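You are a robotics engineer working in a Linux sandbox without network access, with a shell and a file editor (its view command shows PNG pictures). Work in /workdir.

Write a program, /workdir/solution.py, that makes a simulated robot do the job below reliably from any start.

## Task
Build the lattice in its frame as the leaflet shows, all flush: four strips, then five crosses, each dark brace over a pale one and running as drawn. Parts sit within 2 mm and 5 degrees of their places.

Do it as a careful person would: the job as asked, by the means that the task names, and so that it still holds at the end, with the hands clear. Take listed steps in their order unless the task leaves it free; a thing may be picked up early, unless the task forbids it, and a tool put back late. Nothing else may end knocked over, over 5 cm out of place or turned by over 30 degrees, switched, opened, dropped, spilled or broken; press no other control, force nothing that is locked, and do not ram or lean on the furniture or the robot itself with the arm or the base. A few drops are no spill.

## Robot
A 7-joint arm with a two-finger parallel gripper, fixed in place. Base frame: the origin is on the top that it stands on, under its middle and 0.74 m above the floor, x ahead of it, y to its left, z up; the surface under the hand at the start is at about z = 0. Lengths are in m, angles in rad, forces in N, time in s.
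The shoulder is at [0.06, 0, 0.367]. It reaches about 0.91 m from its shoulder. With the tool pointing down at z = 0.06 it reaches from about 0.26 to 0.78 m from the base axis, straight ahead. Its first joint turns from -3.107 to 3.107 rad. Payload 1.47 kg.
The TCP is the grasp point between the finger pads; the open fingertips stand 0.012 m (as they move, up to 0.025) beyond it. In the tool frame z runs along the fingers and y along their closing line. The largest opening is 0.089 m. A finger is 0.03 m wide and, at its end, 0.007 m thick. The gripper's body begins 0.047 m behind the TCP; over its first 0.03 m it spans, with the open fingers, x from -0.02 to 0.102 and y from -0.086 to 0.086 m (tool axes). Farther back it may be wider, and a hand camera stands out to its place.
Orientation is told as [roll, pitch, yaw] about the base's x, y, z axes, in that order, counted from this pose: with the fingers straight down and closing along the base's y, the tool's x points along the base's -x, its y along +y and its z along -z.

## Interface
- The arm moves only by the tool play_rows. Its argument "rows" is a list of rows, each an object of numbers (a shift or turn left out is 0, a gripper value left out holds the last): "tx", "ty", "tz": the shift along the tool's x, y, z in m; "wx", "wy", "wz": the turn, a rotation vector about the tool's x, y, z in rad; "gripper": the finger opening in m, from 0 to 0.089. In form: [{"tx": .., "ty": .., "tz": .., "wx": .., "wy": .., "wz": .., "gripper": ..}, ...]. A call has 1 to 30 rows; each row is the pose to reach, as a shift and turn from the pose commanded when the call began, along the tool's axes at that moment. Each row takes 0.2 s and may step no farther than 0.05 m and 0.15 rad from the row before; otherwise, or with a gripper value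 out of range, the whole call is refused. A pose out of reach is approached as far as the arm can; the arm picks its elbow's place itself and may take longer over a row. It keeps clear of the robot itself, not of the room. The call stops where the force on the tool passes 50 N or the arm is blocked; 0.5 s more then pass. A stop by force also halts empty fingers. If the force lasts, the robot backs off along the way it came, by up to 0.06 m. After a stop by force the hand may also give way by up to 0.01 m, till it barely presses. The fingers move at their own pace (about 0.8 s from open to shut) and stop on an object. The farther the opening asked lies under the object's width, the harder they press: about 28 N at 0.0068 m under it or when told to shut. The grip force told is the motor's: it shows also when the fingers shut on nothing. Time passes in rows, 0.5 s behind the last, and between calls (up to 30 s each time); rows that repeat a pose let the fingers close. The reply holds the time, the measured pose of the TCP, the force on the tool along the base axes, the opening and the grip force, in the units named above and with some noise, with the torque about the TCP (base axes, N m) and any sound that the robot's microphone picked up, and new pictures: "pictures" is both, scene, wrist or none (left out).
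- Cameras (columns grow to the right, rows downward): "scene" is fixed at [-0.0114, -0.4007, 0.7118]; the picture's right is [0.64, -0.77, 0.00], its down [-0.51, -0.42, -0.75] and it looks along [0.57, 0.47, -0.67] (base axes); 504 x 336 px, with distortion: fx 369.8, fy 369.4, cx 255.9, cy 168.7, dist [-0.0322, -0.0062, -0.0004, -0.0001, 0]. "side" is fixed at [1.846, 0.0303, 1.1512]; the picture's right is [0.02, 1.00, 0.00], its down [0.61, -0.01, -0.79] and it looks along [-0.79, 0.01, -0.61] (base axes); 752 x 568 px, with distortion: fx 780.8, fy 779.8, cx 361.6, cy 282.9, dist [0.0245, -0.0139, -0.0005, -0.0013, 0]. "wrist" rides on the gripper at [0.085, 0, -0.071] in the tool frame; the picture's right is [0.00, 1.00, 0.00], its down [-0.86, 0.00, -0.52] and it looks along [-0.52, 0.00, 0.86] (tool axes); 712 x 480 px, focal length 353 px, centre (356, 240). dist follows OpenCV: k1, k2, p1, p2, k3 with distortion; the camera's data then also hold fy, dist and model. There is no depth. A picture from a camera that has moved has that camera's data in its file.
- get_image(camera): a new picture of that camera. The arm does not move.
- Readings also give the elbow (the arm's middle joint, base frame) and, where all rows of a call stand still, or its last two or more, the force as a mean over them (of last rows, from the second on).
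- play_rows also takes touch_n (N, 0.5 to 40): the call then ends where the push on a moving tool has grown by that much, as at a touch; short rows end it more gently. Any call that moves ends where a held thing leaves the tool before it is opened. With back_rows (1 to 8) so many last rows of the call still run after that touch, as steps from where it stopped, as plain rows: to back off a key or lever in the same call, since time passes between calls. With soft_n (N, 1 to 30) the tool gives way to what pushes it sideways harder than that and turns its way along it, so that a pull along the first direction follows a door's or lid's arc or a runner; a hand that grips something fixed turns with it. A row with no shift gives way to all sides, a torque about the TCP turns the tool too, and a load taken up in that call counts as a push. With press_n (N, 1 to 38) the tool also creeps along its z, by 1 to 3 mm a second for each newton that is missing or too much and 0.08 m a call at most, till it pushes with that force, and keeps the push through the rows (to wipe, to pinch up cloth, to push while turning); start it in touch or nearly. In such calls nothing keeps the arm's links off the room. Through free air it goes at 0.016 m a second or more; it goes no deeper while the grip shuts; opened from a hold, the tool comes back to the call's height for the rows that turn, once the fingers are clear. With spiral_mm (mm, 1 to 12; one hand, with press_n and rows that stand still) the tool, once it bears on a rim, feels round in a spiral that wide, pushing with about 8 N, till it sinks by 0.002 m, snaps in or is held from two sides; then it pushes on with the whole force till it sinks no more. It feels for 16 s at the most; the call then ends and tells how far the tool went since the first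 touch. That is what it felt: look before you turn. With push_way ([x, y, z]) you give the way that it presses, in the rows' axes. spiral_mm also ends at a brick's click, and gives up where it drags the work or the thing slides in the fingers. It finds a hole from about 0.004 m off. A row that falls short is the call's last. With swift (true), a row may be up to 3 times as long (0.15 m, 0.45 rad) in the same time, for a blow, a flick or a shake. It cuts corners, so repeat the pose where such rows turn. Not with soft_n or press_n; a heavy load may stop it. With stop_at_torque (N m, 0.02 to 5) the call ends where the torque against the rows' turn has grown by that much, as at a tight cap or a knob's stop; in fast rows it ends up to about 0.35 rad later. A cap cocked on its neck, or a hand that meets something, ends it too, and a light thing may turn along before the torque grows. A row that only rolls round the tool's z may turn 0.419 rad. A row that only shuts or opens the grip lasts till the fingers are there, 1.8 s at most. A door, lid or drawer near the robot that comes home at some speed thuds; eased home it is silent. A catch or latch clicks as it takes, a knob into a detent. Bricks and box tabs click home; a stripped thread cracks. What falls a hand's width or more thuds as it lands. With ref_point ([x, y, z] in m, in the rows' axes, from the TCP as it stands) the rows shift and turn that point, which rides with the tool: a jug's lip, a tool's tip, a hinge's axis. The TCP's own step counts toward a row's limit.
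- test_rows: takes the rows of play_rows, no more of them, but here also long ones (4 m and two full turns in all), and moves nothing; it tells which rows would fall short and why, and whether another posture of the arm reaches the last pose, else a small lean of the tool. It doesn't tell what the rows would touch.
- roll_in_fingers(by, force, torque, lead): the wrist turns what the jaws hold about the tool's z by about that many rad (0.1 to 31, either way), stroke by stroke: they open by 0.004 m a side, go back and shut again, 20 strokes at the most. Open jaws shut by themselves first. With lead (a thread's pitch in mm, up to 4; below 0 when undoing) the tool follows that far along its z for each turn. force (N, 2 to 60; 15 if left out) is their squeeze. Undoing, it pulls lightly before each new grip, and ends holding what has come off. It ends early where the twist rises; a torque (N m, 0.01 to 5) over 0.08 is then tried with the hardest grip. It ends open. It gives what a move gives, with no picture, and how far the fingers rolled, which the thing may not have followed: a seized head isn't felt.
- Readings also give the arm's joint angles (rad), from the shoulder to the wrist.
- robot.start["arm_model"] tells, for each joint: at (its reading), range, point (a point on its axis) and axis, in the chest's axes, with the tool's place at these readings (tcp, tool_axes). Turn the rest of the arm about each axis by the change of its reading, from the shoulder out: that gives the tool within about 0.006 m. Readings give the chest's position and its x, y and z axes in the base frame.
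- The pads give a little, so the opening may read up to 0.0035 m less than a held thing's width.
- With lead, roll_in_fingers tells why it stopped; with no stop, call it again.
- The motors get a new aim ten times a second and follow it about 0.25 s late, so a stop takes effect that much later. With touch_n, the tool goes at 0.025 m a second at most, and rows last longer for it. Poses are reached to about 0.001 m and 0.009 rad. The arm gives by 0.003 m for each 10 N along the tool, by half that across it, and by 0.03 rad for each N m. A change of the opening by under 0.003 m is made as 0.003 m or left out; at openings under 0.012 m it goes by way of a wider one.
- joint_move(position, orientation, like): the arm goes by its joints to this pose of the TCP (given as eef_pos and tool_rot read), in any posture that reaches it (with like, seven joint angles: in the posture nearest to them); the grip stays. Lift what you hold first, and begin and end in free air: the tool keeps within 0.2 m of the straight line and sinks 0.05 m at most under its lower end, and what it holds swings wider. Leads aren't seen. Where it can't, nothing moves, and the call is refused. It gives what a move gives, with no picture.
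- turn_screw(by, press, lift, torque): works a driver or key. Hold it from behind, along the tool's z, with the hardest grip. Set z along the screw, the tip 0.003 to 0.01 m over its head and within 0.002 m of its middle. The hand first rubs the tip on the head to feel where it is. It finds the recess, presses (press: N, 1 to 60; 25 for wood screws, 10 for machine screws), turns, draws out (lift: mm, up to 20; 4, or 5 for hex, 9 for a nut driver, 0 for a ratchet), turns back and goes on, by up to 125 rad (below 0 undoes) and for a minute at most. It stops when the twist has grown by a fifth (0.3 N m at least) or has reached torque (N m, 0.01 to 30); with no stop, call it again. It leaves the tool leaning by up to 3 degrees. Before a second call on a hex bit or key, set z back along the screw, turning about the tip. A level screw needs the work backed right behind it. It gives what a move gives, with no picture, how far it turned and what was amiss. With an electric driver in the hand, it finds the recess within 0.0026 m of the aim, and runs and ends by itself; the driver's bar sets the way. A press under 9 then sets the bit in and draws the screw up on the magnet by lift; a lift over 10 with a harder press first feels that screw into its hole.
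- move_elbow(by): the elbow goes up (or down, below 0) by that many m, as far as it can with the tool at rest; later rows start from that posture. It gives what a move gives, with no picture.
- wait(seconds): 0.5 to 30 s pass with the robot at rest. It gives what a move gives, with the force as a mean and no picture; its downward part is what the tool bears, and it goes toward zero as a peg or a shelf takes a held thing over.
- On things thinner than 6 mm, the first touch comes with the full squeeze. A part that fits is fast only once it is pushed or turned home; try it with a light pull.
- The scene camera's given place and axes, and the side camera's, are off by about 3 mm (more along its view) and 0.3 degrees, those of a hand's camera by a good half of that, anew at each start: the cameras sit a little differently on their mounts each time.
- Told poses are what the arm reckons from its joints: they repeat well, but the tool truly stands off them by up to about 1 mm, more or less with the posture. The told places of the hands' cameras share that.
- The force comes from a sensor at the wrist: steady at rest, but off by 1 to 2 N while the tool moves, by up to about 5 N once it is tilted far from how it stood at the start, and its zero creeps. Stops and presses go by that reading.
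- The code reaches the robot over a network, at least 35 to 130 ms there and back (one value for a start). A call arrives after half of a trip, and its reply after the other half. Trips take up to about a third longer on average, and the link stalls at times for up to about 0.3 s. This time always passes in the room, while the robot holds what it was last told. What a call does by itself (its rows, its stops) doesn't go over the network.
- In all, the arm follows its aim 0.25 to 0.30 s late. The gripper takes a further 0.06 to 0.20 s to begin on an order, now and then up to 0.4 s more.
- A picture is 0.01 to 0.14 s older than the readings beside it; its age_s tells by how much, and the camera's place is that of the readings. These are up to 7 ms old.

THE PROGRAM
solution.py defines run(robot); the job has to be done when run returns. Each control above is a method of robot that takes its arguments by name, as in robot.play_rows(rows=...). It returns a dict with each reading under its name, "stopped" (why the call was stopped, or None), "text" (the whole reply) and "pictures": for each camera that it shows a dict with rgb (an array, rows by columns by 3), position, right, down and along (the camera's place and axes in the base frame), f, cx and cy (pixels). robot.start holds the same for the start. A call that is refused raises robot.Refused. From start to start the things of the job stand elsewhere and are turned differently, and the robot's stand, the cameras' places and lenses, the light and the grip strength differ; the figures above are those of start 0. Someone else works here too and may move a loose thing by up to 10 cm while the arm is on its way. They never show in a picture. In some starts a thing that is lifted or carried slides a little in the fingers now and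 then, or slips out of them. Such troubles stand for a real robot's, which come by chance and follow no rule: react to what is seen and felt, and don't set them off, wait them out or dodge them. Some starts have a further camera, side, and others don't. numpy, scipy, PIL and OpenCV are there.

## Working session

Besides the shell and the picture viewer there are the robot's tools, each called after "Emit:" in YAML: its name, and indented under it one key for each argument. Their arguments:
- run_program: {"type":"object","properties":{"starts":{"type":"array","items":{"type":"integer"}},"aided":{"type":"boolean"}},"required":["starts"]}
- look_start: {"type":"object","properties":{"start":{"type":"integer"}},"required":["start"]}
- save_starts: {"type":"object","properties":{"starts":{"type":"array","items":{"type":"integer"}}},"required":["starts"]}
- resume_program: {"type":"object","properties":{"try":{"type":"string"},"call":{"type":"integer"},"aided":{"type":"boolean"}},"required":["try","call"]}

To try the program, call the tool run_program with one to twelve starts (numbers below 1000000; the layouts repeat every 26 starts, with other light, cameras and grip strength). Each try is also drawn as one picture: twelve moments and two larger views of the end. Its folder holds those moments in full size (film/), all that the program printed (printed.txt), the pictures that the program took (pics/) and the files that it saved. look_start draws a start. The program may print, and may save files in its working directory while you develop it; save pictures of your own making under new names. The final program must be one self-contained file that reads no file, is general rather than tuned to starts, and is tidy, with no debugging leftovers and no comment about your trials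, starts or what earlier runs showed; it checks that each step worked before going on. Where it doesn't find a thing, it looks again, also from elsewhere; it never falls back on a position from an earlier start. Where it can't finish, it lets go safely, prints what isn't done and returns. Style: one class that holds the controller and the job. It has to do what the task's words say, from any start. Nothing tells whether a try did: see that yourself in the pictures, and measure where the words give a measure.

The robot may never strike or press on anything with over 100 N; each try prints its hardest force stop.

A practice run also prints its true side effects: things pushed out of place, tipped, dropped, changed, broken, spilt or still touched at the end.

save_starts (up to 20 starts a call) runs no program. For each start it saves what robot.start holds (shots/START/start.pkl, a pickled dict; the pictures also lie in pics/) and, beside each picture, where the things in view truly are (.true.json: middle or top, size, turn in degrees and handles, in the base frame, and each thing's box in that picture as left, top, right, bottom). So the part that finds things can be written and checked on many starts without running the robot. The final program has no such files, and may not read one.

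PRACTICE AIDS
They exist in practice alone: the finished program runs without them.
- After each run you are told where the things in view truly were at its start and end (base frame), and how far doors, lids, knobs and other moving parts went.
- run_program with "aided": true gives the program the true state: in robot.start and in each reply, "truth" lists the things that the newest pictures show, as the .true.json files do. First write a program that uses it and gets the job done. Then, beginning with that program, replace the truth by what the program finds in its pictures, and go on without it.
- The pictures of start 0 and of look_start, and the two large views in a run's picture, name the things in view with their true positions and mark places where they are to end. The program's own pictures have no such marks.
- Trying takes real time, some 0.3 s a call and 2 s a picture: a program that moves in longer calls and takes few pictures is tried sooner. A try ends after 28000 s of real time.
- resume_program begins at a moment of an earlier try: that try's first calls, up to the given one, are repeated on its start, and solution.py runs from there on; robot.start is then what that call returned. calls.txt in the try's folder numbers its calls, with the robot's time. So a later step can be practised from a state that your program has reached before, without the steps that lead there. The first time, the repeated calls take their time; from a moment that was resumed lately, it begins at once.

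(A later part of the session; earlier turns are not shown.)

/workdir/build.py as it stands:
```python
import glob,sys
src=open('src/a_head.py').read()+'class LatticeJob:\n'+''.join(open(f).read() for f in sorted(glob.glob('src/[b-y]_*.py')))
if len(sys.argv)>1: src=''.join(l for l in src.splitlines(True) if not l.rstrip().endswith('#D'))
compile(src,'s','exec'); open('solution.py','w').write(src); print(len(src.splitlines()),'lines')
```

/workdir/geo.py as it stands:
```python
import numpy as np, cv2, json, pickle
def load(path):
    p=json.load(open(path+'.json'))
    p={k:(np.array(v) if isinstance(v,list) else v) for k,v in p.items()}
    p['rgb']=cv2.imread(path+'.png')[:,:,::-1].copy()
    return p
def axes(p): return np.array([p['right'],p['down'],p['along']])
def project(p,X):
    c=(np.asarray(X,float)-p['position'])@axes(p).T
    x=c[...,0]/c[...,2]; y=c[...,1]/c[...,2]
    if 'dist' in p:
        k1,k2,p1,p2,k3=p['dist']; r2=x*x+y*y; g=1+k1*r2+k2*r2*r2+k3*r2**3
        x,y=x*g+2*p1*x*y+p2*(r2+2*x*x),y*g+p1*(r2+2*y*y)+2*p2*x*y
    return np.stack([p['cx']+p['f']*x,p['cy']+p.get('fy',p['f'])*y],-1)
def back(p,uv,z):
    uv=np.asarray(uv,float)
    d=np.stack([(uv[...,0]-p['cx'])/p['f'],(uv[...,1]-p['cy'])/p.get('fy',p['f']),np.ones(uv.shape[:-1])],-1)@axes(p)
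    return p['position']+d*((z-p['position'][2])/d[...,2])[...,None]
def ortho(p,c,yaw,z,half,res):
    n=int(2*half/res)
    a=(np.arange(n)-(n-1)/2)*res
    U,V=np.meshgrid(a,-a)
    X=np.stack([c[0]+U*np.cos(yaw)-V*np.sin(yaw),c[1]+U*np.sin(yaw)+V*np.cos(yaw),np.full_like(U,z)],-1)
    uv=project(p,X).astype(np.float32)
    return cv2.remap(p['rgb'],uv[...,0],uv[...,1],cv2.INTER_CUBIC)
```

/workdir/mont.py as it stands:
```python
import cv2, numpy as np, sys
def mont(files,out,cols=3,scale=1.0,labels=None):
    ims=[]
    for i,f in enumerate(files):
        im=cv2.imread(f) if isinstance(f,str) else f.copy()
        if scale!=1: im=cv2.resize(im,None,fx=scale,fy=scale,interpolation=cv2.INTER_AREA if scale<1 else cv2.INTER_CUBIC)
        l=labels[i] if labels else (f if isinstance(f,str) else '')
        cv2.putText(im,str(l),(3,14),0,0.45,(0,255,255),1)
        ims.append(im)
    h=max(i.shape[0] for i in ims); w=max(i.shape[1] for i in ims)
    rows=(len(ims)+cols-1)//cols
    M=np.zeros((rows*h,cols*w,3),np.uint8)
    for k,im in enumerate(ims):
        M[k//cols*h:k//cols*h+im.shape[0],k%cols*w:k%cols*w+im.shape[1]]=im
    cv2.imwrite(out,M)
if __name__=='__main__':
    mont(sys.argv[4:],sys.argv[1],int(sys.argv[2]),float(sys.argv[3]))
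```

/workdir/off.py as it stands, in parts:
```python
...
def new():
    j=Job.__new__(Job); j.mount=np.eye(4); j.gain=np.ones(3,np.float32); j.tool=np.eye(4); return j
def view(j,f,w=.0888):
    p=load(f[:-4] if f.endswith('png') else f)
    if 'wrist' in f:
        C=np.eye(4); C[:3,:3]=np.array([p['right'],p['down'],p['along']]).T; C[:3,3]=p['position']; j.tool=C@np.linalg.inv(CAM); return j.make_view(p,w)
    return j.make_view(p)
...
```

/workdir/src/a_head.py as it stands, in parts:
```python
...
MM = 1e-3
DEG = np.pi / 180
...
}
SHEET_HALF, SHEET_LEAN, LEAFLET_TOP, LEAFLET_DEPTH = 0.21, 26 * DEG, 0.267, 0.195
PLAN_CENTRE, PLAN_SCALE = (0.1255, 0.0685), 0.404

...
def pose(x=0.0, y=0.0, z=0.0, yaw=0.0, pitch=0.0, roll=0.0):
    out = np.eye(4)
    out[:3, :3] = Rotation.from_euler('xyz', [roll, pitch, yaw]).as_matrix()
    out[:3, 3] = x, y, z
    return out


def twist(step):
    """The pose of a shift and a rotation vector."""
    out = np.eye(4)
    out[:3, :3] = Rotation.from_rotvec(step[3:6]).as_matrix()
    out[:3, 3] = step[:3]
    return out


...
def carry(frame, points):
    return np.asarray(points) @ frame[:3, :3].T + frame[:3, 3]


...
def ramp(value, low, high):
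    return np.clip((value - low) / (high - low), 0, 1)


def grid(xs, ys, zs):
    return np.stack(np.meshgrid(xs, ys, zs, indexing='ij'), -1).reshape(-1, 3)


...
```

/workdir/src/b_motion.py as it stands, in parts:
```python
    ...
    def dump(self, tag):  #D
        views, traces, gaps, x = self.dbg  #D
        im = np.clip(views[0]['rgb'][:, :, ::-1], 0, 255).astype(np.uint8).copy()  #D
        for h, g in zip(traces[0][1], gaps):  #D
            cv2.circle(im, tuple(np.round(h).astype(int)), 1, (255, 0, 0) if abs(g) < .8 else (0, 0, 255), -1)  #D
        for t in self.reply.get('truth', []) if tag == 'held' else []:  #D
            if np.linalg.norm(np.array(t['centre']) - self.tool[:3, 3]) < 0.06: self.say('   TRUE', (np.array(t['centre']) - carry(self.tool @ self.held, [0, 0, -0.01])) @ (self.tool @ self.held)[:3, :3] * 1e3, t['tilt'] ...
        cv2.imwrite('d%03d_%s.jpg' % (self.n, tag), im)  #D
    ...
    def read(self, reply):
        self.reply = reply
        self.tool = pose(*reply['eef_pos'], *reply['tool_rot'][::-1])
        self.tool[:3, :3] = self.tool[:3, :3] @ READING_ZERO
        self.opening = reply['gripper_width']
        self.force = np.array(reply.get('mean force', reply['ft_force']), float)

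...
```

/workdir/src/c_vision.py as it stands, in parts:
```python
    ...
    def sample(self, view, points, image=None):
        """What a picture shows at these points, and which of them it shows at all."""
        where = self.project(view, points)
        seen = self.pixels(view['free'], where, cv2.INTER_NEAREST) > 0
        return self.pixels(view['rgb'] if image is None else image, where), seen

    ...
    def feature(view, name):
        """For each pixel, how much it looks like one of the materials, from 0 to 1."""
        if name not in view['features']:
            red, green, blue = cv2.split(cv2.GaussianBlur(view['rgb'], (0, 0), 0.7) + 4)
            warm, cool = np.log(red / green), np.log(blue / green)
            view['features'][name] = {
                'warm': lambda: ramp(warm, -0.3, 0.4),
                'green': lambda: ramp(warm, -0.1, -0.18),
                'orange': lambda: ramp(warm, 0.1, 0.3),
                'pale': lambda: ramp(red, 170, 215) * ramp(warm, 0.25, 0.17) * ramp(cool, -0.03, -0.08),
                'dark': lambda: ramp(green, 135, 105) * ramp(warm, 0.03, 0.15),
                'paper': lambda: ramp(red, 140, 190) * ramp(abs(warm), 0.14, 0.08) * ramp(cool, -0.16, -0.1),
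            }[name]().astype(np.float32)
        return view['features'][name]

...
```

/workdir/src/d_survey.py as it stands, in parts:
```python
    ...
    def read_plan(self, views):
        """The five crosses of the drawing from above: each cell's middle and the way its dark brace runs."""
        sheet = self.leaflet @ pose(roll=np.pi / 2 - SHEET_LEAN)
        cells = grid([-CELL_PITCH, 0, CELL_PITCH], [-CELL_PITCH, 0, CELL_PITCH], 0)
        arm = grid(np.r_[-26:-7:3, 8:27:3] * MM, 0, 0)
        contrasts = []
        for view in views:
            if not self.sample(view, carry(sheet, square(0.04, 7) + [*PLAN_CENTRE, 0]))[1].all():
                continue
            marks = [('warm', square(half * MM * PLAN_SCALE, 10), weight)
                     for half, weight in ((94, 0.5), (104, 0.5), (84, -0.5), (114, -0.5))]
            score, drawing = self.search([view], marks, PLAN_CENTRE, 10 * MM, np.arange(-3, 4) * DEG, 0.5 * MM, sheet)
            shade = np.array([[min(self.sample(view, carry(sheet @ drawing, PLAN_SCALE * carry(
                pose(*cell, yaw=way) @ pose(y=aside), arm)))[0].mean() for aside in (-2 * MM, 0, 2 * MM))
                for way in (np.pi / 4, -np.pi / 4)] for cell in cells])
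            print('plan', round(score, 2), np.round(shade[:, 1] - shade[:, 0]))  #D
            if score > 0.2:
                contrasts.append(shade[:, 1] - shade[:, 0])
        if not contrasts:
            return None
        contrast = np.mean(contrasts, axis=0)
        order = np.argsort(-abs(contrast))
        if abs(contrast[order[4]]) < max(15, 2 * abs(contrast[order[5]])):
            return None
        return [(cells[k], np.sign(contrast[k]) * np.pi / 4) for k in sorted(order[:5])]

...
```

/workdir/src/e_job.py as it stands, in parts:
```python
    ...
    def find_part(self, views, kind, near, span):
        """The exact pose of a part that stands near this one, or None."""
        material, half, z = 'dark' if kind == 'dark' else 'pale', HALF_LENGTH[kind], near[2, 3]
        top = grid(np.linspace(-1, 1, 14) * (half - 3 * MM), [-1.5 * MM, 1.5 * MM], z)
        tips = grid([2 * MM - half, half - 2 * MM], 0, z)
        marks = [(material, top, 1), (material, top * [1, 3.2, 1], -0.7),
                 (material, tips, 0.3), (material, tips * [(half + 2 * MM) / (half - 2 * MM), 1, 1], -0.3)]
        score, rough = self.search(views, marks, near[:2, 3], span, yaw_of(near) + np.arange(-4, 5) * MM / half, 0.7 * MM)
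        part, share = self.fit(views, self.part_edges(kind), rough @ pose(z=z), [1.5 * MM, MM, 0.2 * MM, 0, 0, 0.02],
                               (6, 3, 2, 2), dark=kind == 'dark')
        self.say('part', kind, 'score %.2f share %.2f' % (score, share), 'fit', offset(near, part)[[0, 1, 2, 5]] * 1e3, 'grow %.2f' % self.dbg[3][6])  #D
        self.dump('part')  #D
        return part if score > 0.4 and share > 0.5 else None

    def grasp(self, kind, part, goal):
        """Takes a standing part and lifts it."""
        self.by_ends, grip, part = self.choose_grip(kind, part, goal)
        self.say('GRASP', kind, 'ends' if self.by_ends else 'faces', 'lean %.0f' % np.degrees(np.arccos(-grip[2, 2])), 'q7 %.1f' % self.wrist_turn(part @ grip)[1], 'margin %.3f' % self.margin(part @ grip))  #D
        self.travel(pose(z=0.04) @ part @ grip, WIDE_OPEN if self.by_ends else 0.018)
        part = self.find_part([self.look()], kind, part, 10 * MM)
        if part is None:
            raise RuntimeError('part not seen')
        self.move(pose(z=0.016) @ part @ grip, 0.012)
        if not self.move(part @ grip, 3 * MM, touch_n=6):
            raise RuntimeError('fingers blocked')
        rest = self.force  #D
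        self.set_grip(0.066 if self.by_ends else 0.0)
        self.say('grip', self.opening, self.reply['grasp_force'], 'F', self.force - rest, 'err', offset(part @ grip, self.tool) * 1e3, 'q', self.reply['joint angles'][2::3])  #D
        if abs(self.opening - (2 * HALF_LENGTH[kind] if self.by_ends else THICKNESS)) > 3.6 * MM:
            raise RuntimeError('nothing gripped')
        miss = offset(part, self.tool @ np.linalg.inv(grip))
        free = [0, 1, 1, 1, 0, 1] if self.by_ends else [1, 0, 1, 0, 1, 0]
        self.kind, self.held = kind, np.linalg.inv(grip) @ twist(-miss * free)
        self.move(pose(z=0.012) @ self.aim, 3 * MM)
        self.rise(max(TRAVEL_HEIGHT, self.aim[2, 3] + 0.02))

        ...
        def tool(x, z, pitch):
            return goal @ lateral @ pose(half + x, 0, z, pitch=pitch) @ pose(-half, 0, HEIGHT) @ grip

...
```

```bash
cd /workdir && tail -3 runs/010_start1/log.txt | cut -c1-160; grep -E "part|FAIL" runs/010_start2/log.txt | cut -c1-160; tail -8 runs/010_start3/log.txt | cut -c1-200; echo; grep -hE "held|TRUE" runs/010_start[23]/log.txt | cut -c1-170; python3 mont.py v/a.png 2 1 $(ls runs/010_start1/pics/*wrist.png | tail -1) runs/010_start2/d113_part.jpg $(ls runs/010_start3/pics/*wrist.png | tail -2 | head -1) $(ls runs/010_start3/pics/*scene.png | tail -1)
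```

```text
calibration 0.94 [ 0.45 -0.71  0.53 -4.4  -0.9   1.92] [1.17 1.01 0.92]
slots [ 50. 207.  50. 207.]
plan 0.54 [-53.   1.  -4.   0.  16.  -0.  30.  -0. -18.]
[27 53s] part long score 1.13 share 0.99 fit [1.35 0.44 0.11 2.72] grow 0.09
[55 105s] part long score 0.90 share 0.98 fit [1.38 0.38 0.04 3.69] grow 0.10
[83 158s] part short score 1.11 share 1.00 fit [1.56 0.43 0.01 2.78] grow 0.11
[113 212s] part short score 0.33 share 1.00 fit [1.79 1.12 0.19 1.43] grow 0.11
[113 212s] FAIL part not seen
[108 202s]   touch -0.2 F [-2.78 -1.05  9.82]
[111 209s]   touch -0.1 F [-3.01 -0.02  7.24]
[112 210s] GRASP short faces lean nan q7 -0.4 margin 0.120
[114 214s] part short score 0.82 share 1.00 fit [-0.51  0.07  0.07 -3.25] grow 0.40
[117 219s] grip 0.006 23.4 F [-0.13 -0.38  0.1 ] err [-0.21 -0.33 -0.53  3.    0.    1.63] q [-0.148, 0.145]
[120 224s] STOP stopped in row 5: the held thing left the tool; the commanded pose is now the measured one [0.  0.1 0.5] [408.9 -73.8 108.9] []
[120 224s] KEY stopped in row 5 the held thing left the tool; the commanded pose is now the measured one
[120 224s] FAIL the arm was stopped on its way

[34 66s]    TRUE [-0.37  0.11  0.09] 0 [0.087, 0.107]
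[34 66s] held share 0.93 [-0.55 -0.41 -0.04  0.    1.61  4.09] grow 0.21 w 0.006 px {-5: -1.8, -4: 1.0, 5: 1.4, 14: -3.1}
[45 84s]    TRUE [ 0.39 -0.18  0.39] 0 [0.013, 0.034]
[45 84s] held share 0.95 [ 0.31 -0.19 -0.13 -0.   -0.09 -0.42] grow 0.32 w 0.006 px {-5: -0.0, -4: -0.7, 5: -0.8, 14: 2.1}
[62 119s]    TRUE [-0.12  0.68  0.52] 0 [0.086, 0.107]
[62 119s] held share 0.96 [-0.15 -0.17 -0.14  0.    1.39  0.63] grow 0.19 w 0.006 px {-5: -0.8, -4: 0.1, 5: 0.1, 14: -0.8}
[73 137s]    TRUE [0.1  0.98 0.22] 0 [0.014, 0.034]
[73 137s] held share 0.95 [-0.08  0.01 -0.1  -0.    1.44  0.88] grow 0.34 w 0.006 px {-5: -1.0, -4: 0.3, 5: 0.1, 14: -0.2}
[91 172s]    TRUE [-0.19  0.57  0.59] 0 [0.087, 0.107]
[91 172s] held share 0.95 [-0.43  0.53  0.06 -0.   -1.1  -2.53] grow 0.19 w 0.006 px {14: -2.3}
[103 191s]    TRUE [-32.36 -30.89  -1.19] 0 [0.012, 0.032]
[103 191s]    TRUE [ 29.87 -31.11  -1.14] 0 [0.012, 0.032]
[103 191s]    TRUE [-1.14  0.12 -0.29] 0 [0.013, 0.033]
[103 191s] held share 1.00 [ 0.03 -0.31  0.03 -0.   -0.21 -0.01] grow 0.25 w 0.006 px {14: 0.4}
[34 67s]    TRUE [-0.01 -0.73  0.53] 1 [0.088, 0.108]
[34 67s] held share 0.92 [-0.21  0.16  0.17  0.    2.14  2.86] grow 0.32 w 0.006 px {-5: -1.7, -4: 1.2, 5: 0.9, 14: -1.1}
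[45 85s]    TRUE [-0.47 -0.18 -0.25] 0 [0.014, 0.035]
[45 85s] held share 0.96 [-0.15  0.2  -0.06  0.    2.27 -1.4 ] grow 0.61 w 0.006 px {-5: -1.2, -4: 0.8, 5: 0.5, 14: -0.3}
[62 118s]    TRUE [ 0.25 -0.18  0.67] 0 [0.087, 0.108]
[62 118s] held share 0.96 [ 0.24  0.06  0.08  0.    2.51 -0.49] grow 0.35 w 0.006 px {-5: -0.8, -4: 0.3, 5: -0.5, 14: 1.6}
[75 139s]    TRUE [-0.53 -0.64  0.53] 0 [0.014, 0.035]
[75 139s] held share 0.96 [-0.11  0.02 -0.15 -0.    1.15  1.59] grow 0.60 w 0.006 px {-5: -0.8, -4: 0.4, 5: 0.4, 14: -0.1}
[92 173s]    TRUE [ 0.55 -0.65 -0.1 ] 0 [0.087, 0.107]
[92 173s] held share 0.93 [-0.01 -1.05  0.1   0.   -1.74 -0.08] grow 0.27 w 0.006 px {14: 0.2}
[104 193s]    TRUE [ 31.26 -30.42  -2.07] 0 [0.012, 0.032]
[104 193s]    TRUE [-29.55 -30.31  -2.33] 0 [0.012, 0.032]
[104 193s]    TRUE [ 0.9   0.04 -0.26] 0 [0.014, 0.035]
[104 193s] held share 0.97 [ 0.    0.21 -0.   -0.    0.75 -1.15] grow 0.58 w 0.006 px {}
[120 224s] STOP stopped in row 5: the held thing left the tool; the commanded pose is now the measured one [0.  0.1 0.5] [408.9 -73.8 108.9] []
[120 224s] KEY stopped in row 5 the held thing left the tool; the commanded pose is now the measured one
```

View /workdir/v/a.png

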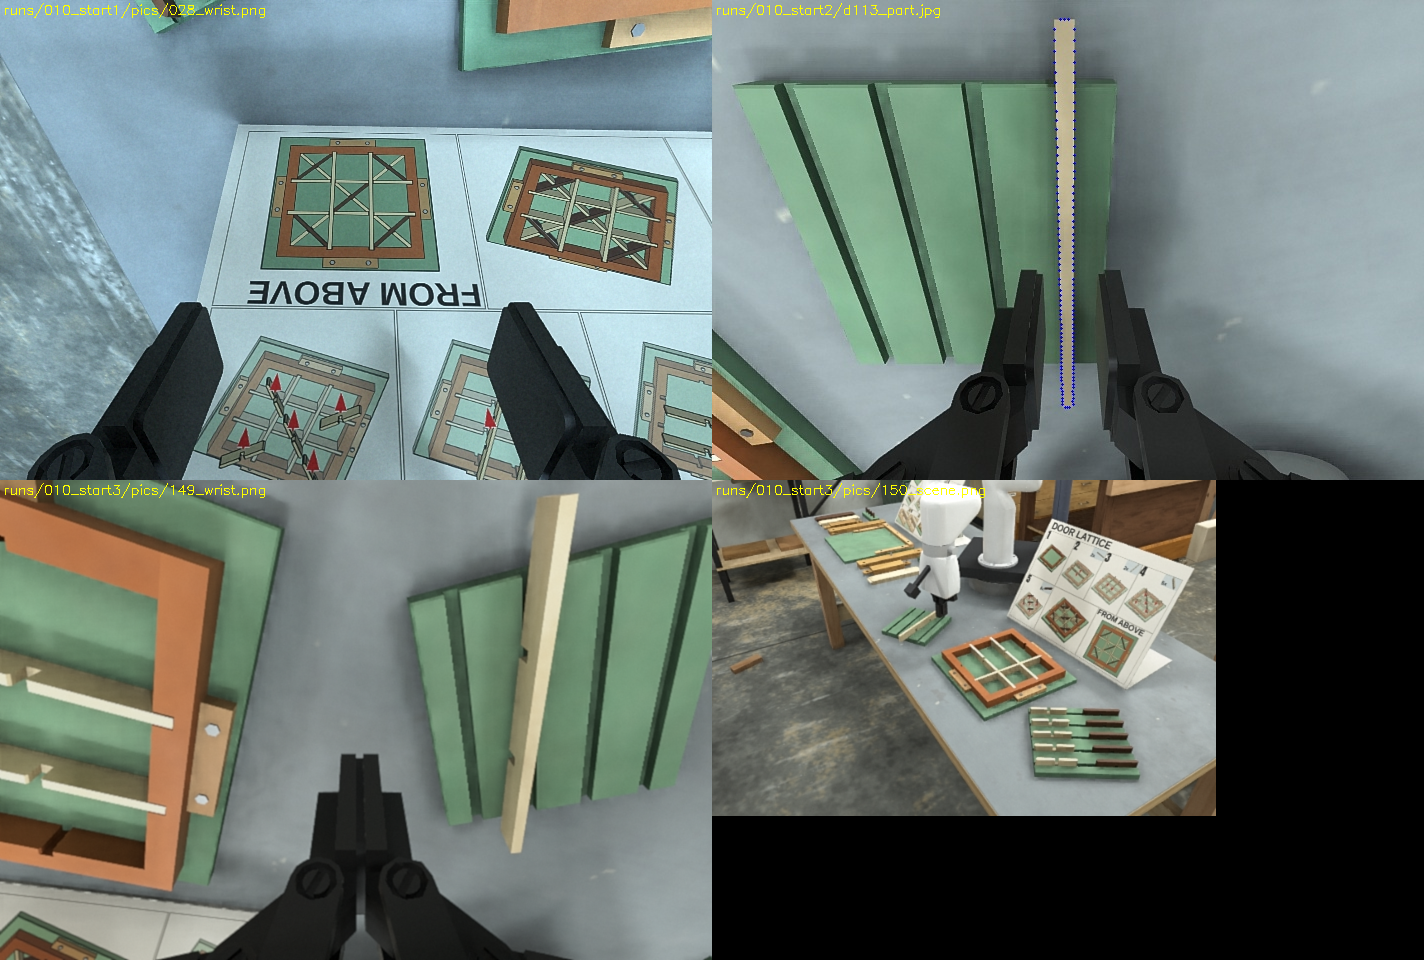

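```bash
cd /workdir && cat > o4.py <<'E'
from off import *
j=new(); j.mount=twist(np.array([ 0.45,-0.71,0.53,-4.4,-0.9,1.92])*1e-3); j.gain=np.float32([1.17,1.01,.92])
v=view(j,'runs/010_start1/pics/028_wrist')
ims=[]
for lean in (26,22,30):
    L=pose(.367,.357,0,37.5*DEG)@pose(0,-.0965,0,0,0,(90-lean)*DEG)
    G=grid(np.arange(.055,.195,.0003),np.arange(.14,0,-.0003),0).reshape(467,-1,3).transpose(1,0,2)
    c,seen=j.sample(v,carry(L,G)); ims.append(np.clip(c,0,255).astype(np.uint8)[:,:,::-1].copy())
mont(ims,'v/a.png',3)
E
python3 o4.py; grep leaflet runs/010_start1/log.txt
```

```text
leaflet 1.74 [0.36 0.35] 38.24999999999999
```

View /workdir/v/a.png

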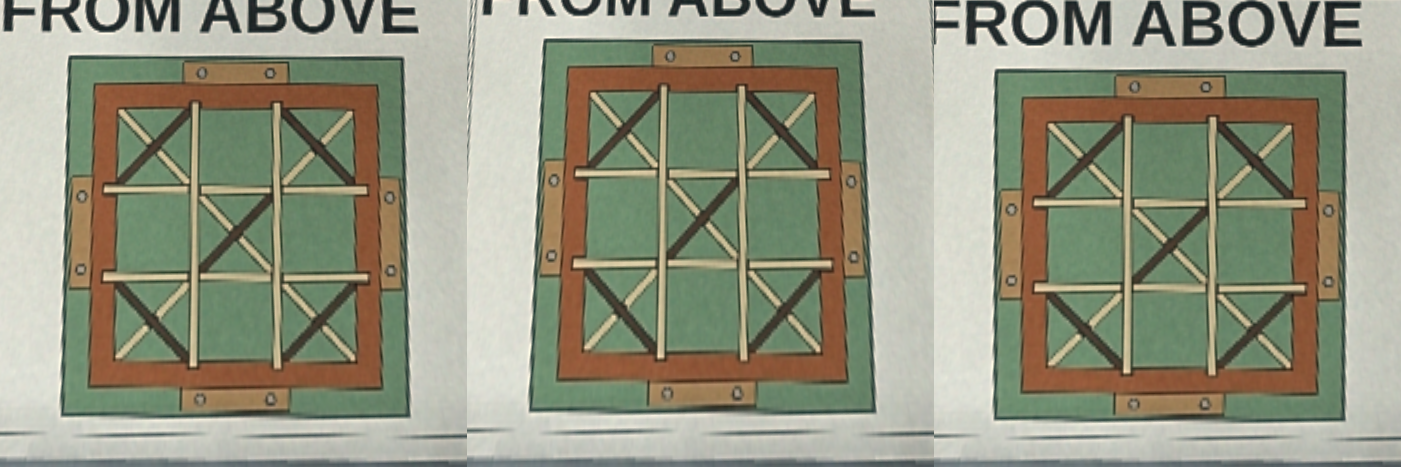

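```bash
cd /workdir && sed -i 's/= 0.21, 26 \* DEG/= 0.21, 30 * DEG/; s/(0.1255, 0.0685)/(0.1255, 0.0665)/' src/a_head.py && python3 - <<'E'
s=open('src/c_vision.py').read()
s=s.replace("ramp(red, 170, 215) * ramp(warm, 0.25, 0.17) * ramp(cool, -0.03, -0.08)","ramp(red, 100, 210) * ramp(abs(warm - 0.06), 0.19, 0.11) * np.maximum(\n                    ramp(cool, -0.04, -0.09), ramp(red, 225, 245))")
open('src/c_vision.py','w').write(s)
s=open('src/d_survey.py').read()
s=s.replace("for aside in (-2 * MM, 0, 2 * MM))","for aside in np.arange(-4, 5, 2) * MM)")
open('src/d_survey.py','w').write(s)
s=open('src/e_job.py').read()
s=s.replace("np.arccos(-grip[2, 2])","np.arccos(min(1, -grip[2, 2]))").replace("score > 0.4 and share > 0.5","score > 0.25 and share > 0.6")
open('src/e_job.py','w').write(s)
s=open('src/b_motion.py').read()
s=s.replace("if np.linalg.norm(np.array(t['centre']) - self.tool[:3, 3]) < 0.06:","if t['name'].startswith(self.kind) and np.linalg.norm(np.array(t['centre']) - self.tool[:3, 3]) < 0.055:")
open('src/b_motion.py','w').write(s)
E
python3 o3.py | grep -E "leaflet|rack |plan|==" | cut -c1-110; python3 build.py
```

```text
== 1 (0.367, 0.358, 37) [('strip rack', [0.308, -0.124], 8.0)]
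leaflet 1.78 [0.369 0.359] 37.5
plan 0.52 [-63.   0.  35.  -1.  57.  -1.  24.   0. -70.]
plan 0.59 [-66.   1.  49.   1.  42.   0.  42.   0. -59.]
rack strips 1.8 [ 0.306 -0.124] -171.0
rack braces 1.7 [0.698 0.264] 60.8
== 2 (0.3, 0.317, 49) [('strip rack', [0.326, -0.153], 32.0)]
leaflet 1.63 [0.299 0.316] 48.75
rack strips 1.69 [ 0.327 -0.155] -147.8
rack braces 1.56 [0.698 0.219] 39.0
== 3 (0.286, 0.29, 51) [('strip rack', [0.352, -0.169], 79.0)]
leaflet 1.59 [0.285 0.29 ] 51.75
rack strips 1.47 [ 0.354 -0.17 ] -100.5
rack braces 1.66 [0.68  0.298] 13.5
== 4 (0.347, -0.23, 117) [('brace rack', [0.367, 0.304], 129.0)]
leaflet 1.75 [ 0.348 -0.232] 117.0
plan 0.6 [-61.   0.  51.  -0.  52.  -0.  49.   0. -64.]
plan 0.55 [-59.  -0.  56.   0.  54.  -0.  54.   0. -65.]
plan 0.61 [-63.  -0.  48.   0.  50.  -0.  49.   0. -61.]
rack strips 1.45 [ 0.714 -0.148] -49.5
rack braces 1.46 [0.365 0.301] -230.2
== 7 (0.316, 0.224, 46) [('brace rack', [0.699, 0.268], 60.0)]
leaflet 1.76 [0.318 0.225] 46.5
plan 0.54 [-57.  -1.  49.   1.  45.  -1.  40.   1. -58.]
plan 0.54 [-60.   1.  47.  -0.  47.  -0.  43.  -0. -67.]
plan 0.62 [-62.  -0.  46.   1.  45.  -0.  44.   1. -54.]
rack strips 1.82 [ 0.345 -0.089] -103.5
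rack braces 1.62 [0.697 0.267] 60.0
== 13 (0.337, 0.387, 44) []
leaflet 1.75 [0.34  0.388] 43.5
plan 0.57 [-69.  -0.  44.   0.  42.   0.  44.   0. -76.]
rack strips 1.72 [ 0.279 -0.022] -138.0
rack braces 1.67 [0.711 0.206] 44.2
834 lines
```

Emit:
run_program:
  starts: [1,4,6,7,8,9,10,11]
  aided: true

```text
start 1: the program ran to its end; ended at 195 s after 105 calls; force stops 0; side effects: lat strip3 is still touched; picture: runs/011_start1/film.png
truly, at the start (base frame, m): long lattice strip middle [0.358, -0.117, 0.018], turned 98.0 degrees; long lattice strip middle [0.325, -0.122, 0.018], turned 98.0 degrees; short lattice strip middle [0.291, -0.127, 0.018], turned 98.0 degrees; short lattice strip middle [0.257, -0.132, 0.018], turned 98.0 degrees; pale brace middle [0.715, 0.18, 0.018], turned 151.0 degrees; pale brace middle [0.731, 0.209, 0.018], turned 151.0 degrees; pale brace middle [0.748, 0.239, 0.018], turned 151.0 degrees; pale brace middle [0.765, 0.268, 0.018], turned 151.0 degrees; pale brace middle [0.782, 0.298, 0.018], turned 151.0 degrees; dark brace middle [0.619, 0.234, 0.018], turned 151.0 degrees; dark brace middle [0.636, 0.263, 0.018], turned 151.0 degrees; dark brace middle [0.652, 0.293, 0.018], turned 151.0 degrees; dark brace middle [0.669, 0.323, 0.018], turned 151.0 degrees; dark brace middle [0.686, 0.352, 0.018], turned 151.0 degrees; strip rack middle [0.308, -0.124, 0.007], turned 8.0 degrees
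truly, at the end (base frame, m): long lattice strip middle [0.47, 0.124, 0.022], turned -135.0 degrees; long lattice strip middle [0.513, 0.081, 0.022], turned -135.0 degrees; short lattice strip middle [0.503, 0.102, 0.171], turned -180.0 degrees; short lattice strip middle [0.257, -0.132, 0.018], turned 98.0 degrees; pale brace middle [0.715, 0.18, 0.018], turned 151.0 degrees; pale brace middle [0.731, 0.209, 0.018], turned 151.0 degrees; pale brace middle [0.748, 0.239, 0.018], turned 151.0 degrees; pale brace middle [0.765, 0.268, 0.018], turned 151.0 degrees; pale brace middle [0.782, 0.298, 0.018], turned 151.0 degrees; dark brace middle [0.619, 0.234, 0.018], turned 151.0 degrees; dark brace middle [0.636, 0.263, 0.018], turned 151.0 degrees; dark brace middle [0.652, 0.293, 0.018], turned 151.0 degrees; dark brace middle [0.669, 0.323, 0.018], turned 151.0 degrees; dark brace middle [0.686, 0.352, 0.018], turned 151.0 degrees; leaflet middle [0.367, 0.358, 0.133], turned 37.0 degrees; brace rack middle [0.7, 0.266, 0.007], turned 61.0 degrees
[101 192s] FAIL on the rim

start 4: the program ran to its end; ended at 249 s after 132 calls; force stops 0; side effects: none; picture: runs/011_start4/film.png
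truly, at the start (base frame, m): long lattice strip middle [0.682, -0.11, 0.018], turned -139.0 degrees; long lattice strip middle [0.704, -0.136, 0.018], turned -139.0 degrees; short lattice strip middle [0.726, -0.162, 0.018], turned -139.0 degrees; short lattice strip middle [0.748, -0.188, 0.018], turned -139.0 degrees; pale brace middle [0.452, 0.286, 0.018], turned -141.0 degrees; pale brace middle [0.431, 0.312, 0.018], turned -141.0 degrees; pale brace middle [0.409, 0.338, 0.018], turned -141.0 degrees; pale brace middle [0.388, 0.365, 0.018], turned -141.0 degrees; pale brace middle [0.366, 0.391, 0.018], turned -141.0 degrees; dark brace middle [0.367, 0.216, 0.018], turned -141.0 degrees; dark brace middle [0.345, 0.242, 0.018], turned -141.0 degrees; dark brace middle [0.324, 0.269, 0.018], turned -141.0 degrees; dark brace middle [0.302, 0.295, 0.018], turned -141.0 degrees; dark brace middle [0.281, 0.321, 0.018], turned -141.0 degrees; brace rack middle [0.367, 0.304, 0.007], turned 129.0 degrees
truly, at the end (base frame, m): long lattice strip middle [0.477, 0.01, 0.022], turned 135.0 degrees; long lattice strip middle [0.52, 0.054, 0.022], turned 135.0 degrees; short lattice strip middle [0.477, 0.054, 0.022], turned 45.0 degrees; short lattice strip middle [0.726, -0.172, 0.024], turned -124.0 degrees; pale brace middle [0.452, 0.286, 0.018], turned -141.0 degrees; pale brace middle [0.431, 0.312, 0.018], turned -141.0 degrees; pale brace middle [0.409, 0.338, 0.018], turned -141.0 degrees; pale brace middle [0.388, 0.365, 0.018], turned -141.0 degrees; pale brace middle [0.366, 0.391, 0.018], turned -141.0 degrees; dark brace middle [0.367, 0.216, 0.018], turned -141.0 degrees; dark brace middle [0.345, 0.242, 0.018], turned -141.0 degrees; dark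 brace middle [0.324, 0.269, 0.018], turned -141.0 degrees; dark brace middle [0.302, 0.295, 0.018], turned -141.0 degrees; dark brace middle [0.281, 0.321, 0.018], turned -141.0 degrees; leaflet middle [0.347, -0.23, 0.133], turned 117.0 degrees; strip rack middle [0.715, -0.15, 0.007], turned 130.0 degrees
[128 244s] STOP stopped in row 6: the held thing left the tool; the commanded pose is now the measured one [0.  0.3 0. ] [ 700.9 -155.8  105. ] []
[128 244s] KEY stopped in row 6 the held thing left the tool; the commanded pose is now the measured one
[128 244s] FAIL the arm was stopped on its way

start 6: the program ran to its end; ended at 717 s after 390 calls; force stops 0; side effects: none; picture: runs/011_start6/film.png
truly, at the start (base frame, m): long lattice strip middle [0.349, -0.081, 0.018], turned 116.0 degrees; long lattice strip middle [0.318, -0.096, 0.018], turned 116.0 degrees; short lattice strip middle [0.288, -0.111, 0.018], turned 116.0 degrees; short lattice strip middle [0.257, -0.126, 0.018], turned 116.0 degrees; pale brace middle [0.658, 0.169, 0.018], turned 127.0 degrees; pale brace middle [0.685, 0.19, 0.018], turned 127.0 degrees; pale brace middle [0.712, 0.21, 0.018], turned 127.0 degrees; pale brace middle [0.739, 0.231, 0.018], turned 127.0 degrees; pale brace middle [0.767, 0.251, 0.018], turned 127.0 degrees; dark brace middle [0.592, 0.257, 0.018], turned 127.0 degrees; dark brace middle [0.619, 0.278, 0.018], turned 127.0 degrees; dark brace middle [0.646, 0.298, 0.018], turned 127.0 degrees; dark brace middle [0.673, 0.319, 0.018], turned 127.0 degrees; dark brace middle [0.7, 0.339, 0.018], turned 127.0 degrees; leaflet middle [0.304, 0.348, 0.133], turned 41.0 degrees; brace rack middle [0.679, 0.254, 0.007],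 turned 37.0 degrees
truly, at the end (base frame, m): long lattice strip middle [0.469, 0.125, 0.022], turned -135.0 degrees; long lattice strip middle [0.513, 0.081, 0.022], turned -135.0 degrees; short lattice strip middle [0.513, 0.124, 0.022], turned 135.0 degrees; short lattice strip middle [0.47, 0.081, 0.022], turned 135.0 degrees; pale brace middle [0.491, 0.015, 0.022], turned -90.0 degrees; pale brace middle [0.404, 0.103, 0.022], turned 180.0 degrees; pale brace middle [0.491, 0.102, 0.022], turned -180.0 degrees; pale brace middle [0.578, 0.103, 0.022], turned -180.0 degrees; pale brace middle [0.492, 0.19, 0.022], turned 90.0 degrees; dark brace middle [0.491, 0.015, 0.022], turned -180.0 degrees; dark brace middle [0.404, 0.103, 0.022], turned -91.0 degrees; dark brace middle [0.491, 0.103, 0.022], turned -90.0 degrees; dark brace middle [0.579, 0.103, 0.022], turned -90.0 degrees; dark brace middle [0.492, 0.191, 0.022], turned 179.0 degrees; brace rack middle [0.679, 0.254, 0.007], turned 37.0 degrees; leaflet middle [0.304, 0.348, 0.133], turned 41.0 degrees

start 7: the program ran to its end; ended at 123 s after 66 calls; force stops 0; side effects: none; picture: runs/011_start7/film.png
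truly, at the start (base frame, m): long lattice strip middle [0.357, -0.038, 0.018], turned 167.0 degrees; long lattice strip middle [0.349, -0.071, 0.018], turned 167.0 degrees; short lattice strip middle [0.341, -0.104, 0.018], turned 167.0 degrees; short lattice strip middle [0.333, -0.137, 0.018], turned 167.0 degrees; pale brace middle [0.712, 0.182, 0.018], turned 150.0 degrees; pale brace middle [0.729, 0.211, 0.018], turned 150.0 degrees; pale brace middle [0.746, 0.241, 0.018], turned 150.0 degrees; pale brace middle [0.763, 0.27, 0.018], turned 150.0 degrees; pale brace middle [0.781, 0.299, 0.018], turned 150.0 degrees; dark brace middle [0.617, 0.237, 0.018], turned 150.0 degrees; dark brace middle [0.634, 0.267, 0.018], turned 150.0 degrees; dark brace middle [0.651, 0.296, 0.018], turned 150.0 degrees; dark brace middle [0.669, 0.325, 0.018], turned 150.0 degrees; dark brace middle [0.686, 0.355, 0.018], turned 150.0 degrees; leaflet middle [0.316, 0.224, 0.133], turned 46.0 degrees; brace rack middle [0.699, 0.268, 0.007], turned 60.0 degrees
truly, at the end (base frame, m): long lattice strip middle [0.505, 0.089, 0.022], turned -135.0 degrees; long lattice strip middle [0.349, -0.084, 0.017], turned 172.0 degrees; short lattice strip middle [0.341, -0.104, 0.018], turned 167.0 degrees; short lattice strip middle [0.333, -0.137, 0.018], turned 167.0 degrees; pale brace middle [0.712, 0.182, 0.018], turned 150.0 degrees; pale brace middle [0.729, 0.211, 0.018], turned 150.0 degrees; pale brace middle [0.746, 0.241, 0.018], turned 150.0 degrees; pale brace middle [0.763, 0.27, 0.018], turned 150.0 degrees; pale brace middle [0.781, 0.299, 0.018], turned 150.0 degrees; dark brace middle [0.617, 0.237, 0.018], turned 150.0 degrees; dark brace middle [0.634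, 0.267, 0.018], turned 150.0 degrees; dark brace middle [0.651, 0.296, 0.018], turned 150.0 degrees; dark brace middle [0.669, 0.325, 0.018], turned 150.0 degrees; dark brace middle [0.686, 0.355, 0.018], turned 150.0 degrees; leaflet middle [0.316, 0.224, 0.133], turned 46.0 degrees; brace rack middle [0.699, 0.268, 0.007], turned 60.0 degrees
[60 117s] STOP stopped in row 6: the held thing left the tool; the commanded pose is now the measured one [-0.73  0.44 -0.23] [365.2 -74.2 100.2] []
[60 117s] KEY stopped in row 6 the held thing left the tool; the commanded pose is now the measured one
[62 120s] FAIL moved in the fingers

start 8: the program ran to its end; ended at 712 s after 396 calls; force stops 0; side effects: none; picture: runs/011_start8/film.png
truly, at the start (base frame, m): long lattice strip middle [0.331, -0.078, 0.018], turned 117.0 degrees; long lattice strip middle [0.301, -0.093, 0.018], turned 117.0 degrees; short lattice strip middle [0.271, -0.109, 0.018], turned 117.0 degrees; short lattice strip middle [0.24, -0.124, 0.018], turned 117.0 degrees; pale brace middle [0.599, 0.211, 0.018], turned 132.0 degrees; pale brace middle [0.624, 0.234, 0.018], turned 132.0 degrees; pale brace middle [0.649, 0.257, 0.018], turned 132.0 degrees; pale brace middle [0.674, 0.28, 0.018], turned 132.0 degrees; pale brace middle [0.699, 0.303, 0.018], turned 132.0 degrees; dark brace middle [0.525, 0.292, 0.018], turned 132.0 degrees; dark brace middle [0.55, 0.315, 0.018], turned 132.0 degrees; dark brace middle [0.575, 0.338, 0.018], turned 132.0 degrees; dark brace middle [0.6, 0.361, 0.018], turned 132.0 degrees; dark brace middle [0.625, 0.384, 0.018], turned 132.0 degrees; leaflet middle [0.276, 0.31, 0.133], turned 47.0 degrees; strip rack middle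 [0.286, -0.101, 0.007], turned 27.0 degrees
truly, at the end (base frame, m): long lattice strip middle [0.47, 0.124, 0.022], turned -135.0 degrees; long lattice strip middle [0.514, 0.08, 0.022], turned -135.0 degrees; short lattice strip middle [0.513, 0.125, 0.022], turned 135.0 degrees; short lattice strip middle [0.47, 0.081, 0.022], turned 135.0 degrees; pale brace middle [0.492, 0.015, 0.022], turned -90.0 degrees; pale brace middle [0.404, 0.102, 0.022], turned -180.0 degrees; pale brace middle [0.491, 0.102, 0.022], turned 180.0 degrees; pale brace middle [0.579, 0.102, 0.022], turned -180.0 degrees; pale brace middle [0.492, 0.19, 0.022], turned -90.0 degrees; dark brace middle [0.492, 0.015, 0.022], turned 180.0 degrees; dark brace middle [0.404, 0.103, 0.022], turned -90.0 degrees; dark brace middle [0.491, 0.103, 0.022], turned -90.0 degrees; dark brace middle [0.579, 0.102, 0.022], turned -90.0 degrees; dark brace middle [0.492, 0.19, 0.022], turned -180.0 degrees; brace rack middle [0.612, 0.297, 0.007], turned 42.0 degrees; leaflet middle [0.276, 0.31, 0.133], turned 47.0 degrees

start 9: the program ran to its end; ended at 69 s after 38 calls; force stops 0; side effects: lat maple4 is still touched; picture: runs/011_start9/film.png
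truly, at the start (base frame, m): long lattice strip middle [0.633, -0.157, 0.018], turned -155.0 degrees; long lattice strip middle [0.648, -0.188, 0.018], turned -155.0 degrees; short lattice strip middle [0.662, -0.219, 0.018], turned -155.0 degrees; short lattice strip middle [0.676, -0.25, 0.018], turned -155.0 degrees; pale brace middle [0.388, 0.208, 0.018], turned -128.0 degrees; pale brace middle [0.361, 0.229, 0.018], turned -128.0 degrees; pale brace middle [0.334, 0.25, 0.018], turned -128.0 degrees; pale brace middle [0.308, 0.271, 0.018], turned -128.0 degrees; pale brace middle [0.281, 0.292, 0.018], turned -128.0 degrees; dark brace middle [0.321, 0.121, 0.018], turned -128.0 degrees; dark brace middle [0.294, 0.142, 0.018], turned -128.0 degrees; dark brace middle [0.267, 0.163, 0.018], turned -128.0 degrees; dark brace middle [0.24, 0.184, 0.018], turned -128.0 degrees; dark brace middle [0.213, 0.205, 0.018], turned -128.0 degrees; leaflet middle [0.36, -0.247, 0.133], turned 132.0 degrees; brace rack middle [0.301, 0.207, 0.007], turned 142.0 degrees
truly, at the end (base frame, m): long lattice strip middle [0.633, -0.157, 0.018], turned -155.0 degrees; long lattice strip middle [0.648, -0.188, 0.018], turned -155.0 degrees; short lattice strip middle [0.662, -0.219, 0.018], turned -155.0 degrees; short lattice strip middle [0.676, -0.25, 0.018], turned -155.0 degrees; pale brace middle [0.388, 0.208, 0.018], turned -128.0 degrees; pale brace middle [0.361, 0.229, 0.018], turned -128.0 degrees; pale brace middle [0.334, 0.25, 0.018], turned -128.0 degrees; pale brace middle [0.552, 0.031, 0.176], turned 180.0 degrees; pale brace middle [0.281, 0.292, 0.018], turned -128.0 degrees; dark brace middle [0.321, 0.121, 0.018], turned -128.0 degrees; dark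 brace middle [0.294, 0.142, 0.018], turned -128.0 degrees; dark brace middle [0.267, 0.163, 0.018], turned -128.0 degrees; dark brace middle [0.24, 0.184, 0.018], turned -128.0 degrees; dark brace middle [0.213, 0.205, 0.018], turned -128.0 degrees; strip rack middle [0.655, -0.204, 0.007], turned 115.0 degrees; leaflet middle [0.36, -0.247, 0.133], turned 132.0 degrees
[34 66s] FAIL moved in the fingers

start 10: the program ran to its end; ended at 469 s after 252 calls; force stops 0; side effects: lat maple5 is still touched; picture: runs/011_start10/film.png
truly, at the start (base frame, m): long lattice strip middle [0.402, -0.058, 0.018], turned 159.0 degrees; long lattice strip middle [0.39, -0.09, 0.018], turned 159.0 degrees; short lattice strip middle [0.378, -0.122, 0.018], turned 159.0 degrees; short lattice strip middle [0.366, -0.154, 0.018], turned 159.0 degrees; pale brace middle [0.697, 0.181, 0.018], turned 135.0 degrees; pale brace middle [0.721, 0.205, 0.018], turned 135.0 degrees; pale brace middle [0.746, 0.229, 0.018], turned 135.0 degrees; pale brace middle [0.77, 0.253, 0.018], turned 135.0 degrees; pale brace middle [0.794, 0.276, 0.018], turned 135.0 degrees; dark brace middle [0.62, 0.259, 0.018], turned 135.0 degrees; dark brace middle [0.644, 0.283, 0.018], turned 135.0 degrees; dark brace middle [0.669, 0.307, 0.018], turned 135.0 degrees; dark brace middle [0.693, 0.331, 0.018], turned 135.0 degrees; dark brace middle [0.717, 0.355, 0.018], turned 135.0 degrees; strip rack middle [0.384, -0.106, 0.007], turned 69.0 degrees; leaflet middle [0.291, 0.284, 0.133], turned 44.0 degrees
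truly, at the end (base frame, m): long lattice strip middle [0.47, 0.124, 0.022], turned -135.0 degrees; long lattice strip middle [0.514, 0.081, 0.022], turned -135.0 degrees; short lattice strip middle [0.469, 0.08, 0.022], turned 135.0 degrees; short lattice strip middle [0.513, 0.124, 0.022], turned 135.0 degrees; pale brace middle [0.491, 0.015, 0.022], turned -90.0 degrees; pale brace middle [0.403, 0.103, 0.022], turned -180.0 degrees; pale brace middle [0.491, 0.103, 0.022], turned -180.0 degrees; pale brace middle [0.58, 0.102, 0.022], turned 180.0 degrees; pale brace middle [0.506, 0.102, 0.182], turned 90.0 degrees; dark brace middle [0.621, 0.26, 0.018], turned 135.0 degrees; dark brace middle [0.645, 0.284, 0.018], turned 135.0 degrees; dark brace middle [0.669, 0.308, 0.018], turned 135.0 degrees; dark brace middle [0.693, 0.331, 0.018], turned 135.0 degrees; dark brace middle [0.717, 0.355, 0.018], turned 135.0 degrees; leaflet middle [0.291, 0.284, 0.133], turned 44.0 degrees; strip rack middle [0.384, -0.106, 0.007], turned 69.0 degrees
[248 467s] FAIL moved in the fingers

start 11: the program ran to its end; ended at 702 s after 400 calls; force stops 0; side effects: none; picture: runs/011_start11/film.png
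truly, at the start (base frame, m): long lattice strip middle [0.664, -0.14, 0.018], turned -141.0 degrees; long lattice strip middle [0.685, -0.167, 0.018], turned -141.0 degrees; short lattice strip middle [0.706, -0.193, 0.018], turned -141.0 degrees; short lattice strip middle [0.728, -0.22, 0.018], turned -141.0 degrees; pale brace middle [0.401, 0.149, 0.018], turned -143.0 degrees; pale brace middle [0.38, 0.176, 0.018], turned -143.0 degrees; pale brace middle [0.36, 0.204, 0.018], turned -143.0 degrees; pale brace middle [0.339, 0.231, 0.018], turned -143.0 degrees; pale brace middle [0.319, 0.258, 0.018], turned -143.0 degrees; dark brace middle [0.313, 0.083, 0.018], turned -143.0 degrees; dark brace middle [0.293, 0.11, 0.018], turned -143.0 degrees; dark brace middle [0.272, 0.137, 0.018], turned -143.0 degrees; dark brace middle [0.252, 0.164, 0.018], turned -143.0 degrees; dark brace middle [0.231, 0.191, 0.018], turned -143.0 degrees; leaflet middle [0.366, -0.26, 0.133], turned 121.0 degrees; strip rack middle [0.696, -0.18, 0.007], turned 129.0 degrees
truly, at the end (base frame, m): long lattice strip middle [0.477, 0.01, 0.022], turned 135.0 degrees; long lattice strip middle [0.521, 0.054, 0.022], turned 135.0 degrees; short lattice strip middle [0.477, 0.054, 0.022], turned -135.0 degrees; short lattice strip middle [0.521, 0.01, 0.022], turned 45.0 degrees; pale brace middle [0.587, 0.032, 0.022], turned -180.0 degrees; pale brace middle [0.499, -0.056, 0.022], turned 90.0 degrees; pale brace middle [0.499, 0.119, 0.022], turned -90.0 degrees; pale brace middle [0.412, 0.032, 0.022], turned 180.0 degrees; pale brace middle [0.499, 0.032, 0.022], turned -90.0 degrees; dark brace middle [0.586, 0.032, 0.022], turned -90.0 degrees; dark brace middle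 [0.498, -0.055, 0.022], turned -180.0 degrees; dark brace middle [0.499, 0.119, 0.022], turned 180.0 degrees; dark brace middle [0.411, 0.032, 0.022], turned -90.0 degrees; dark brace middle [0.499, 0.032, 0.022], turned 180.0 degrees; brace rack middle [0.316, 0.17, 0.007], turned 127.0 degrees; strip rack middle [0.695, -0.179, 0.007], turned 129.0 degrees
```

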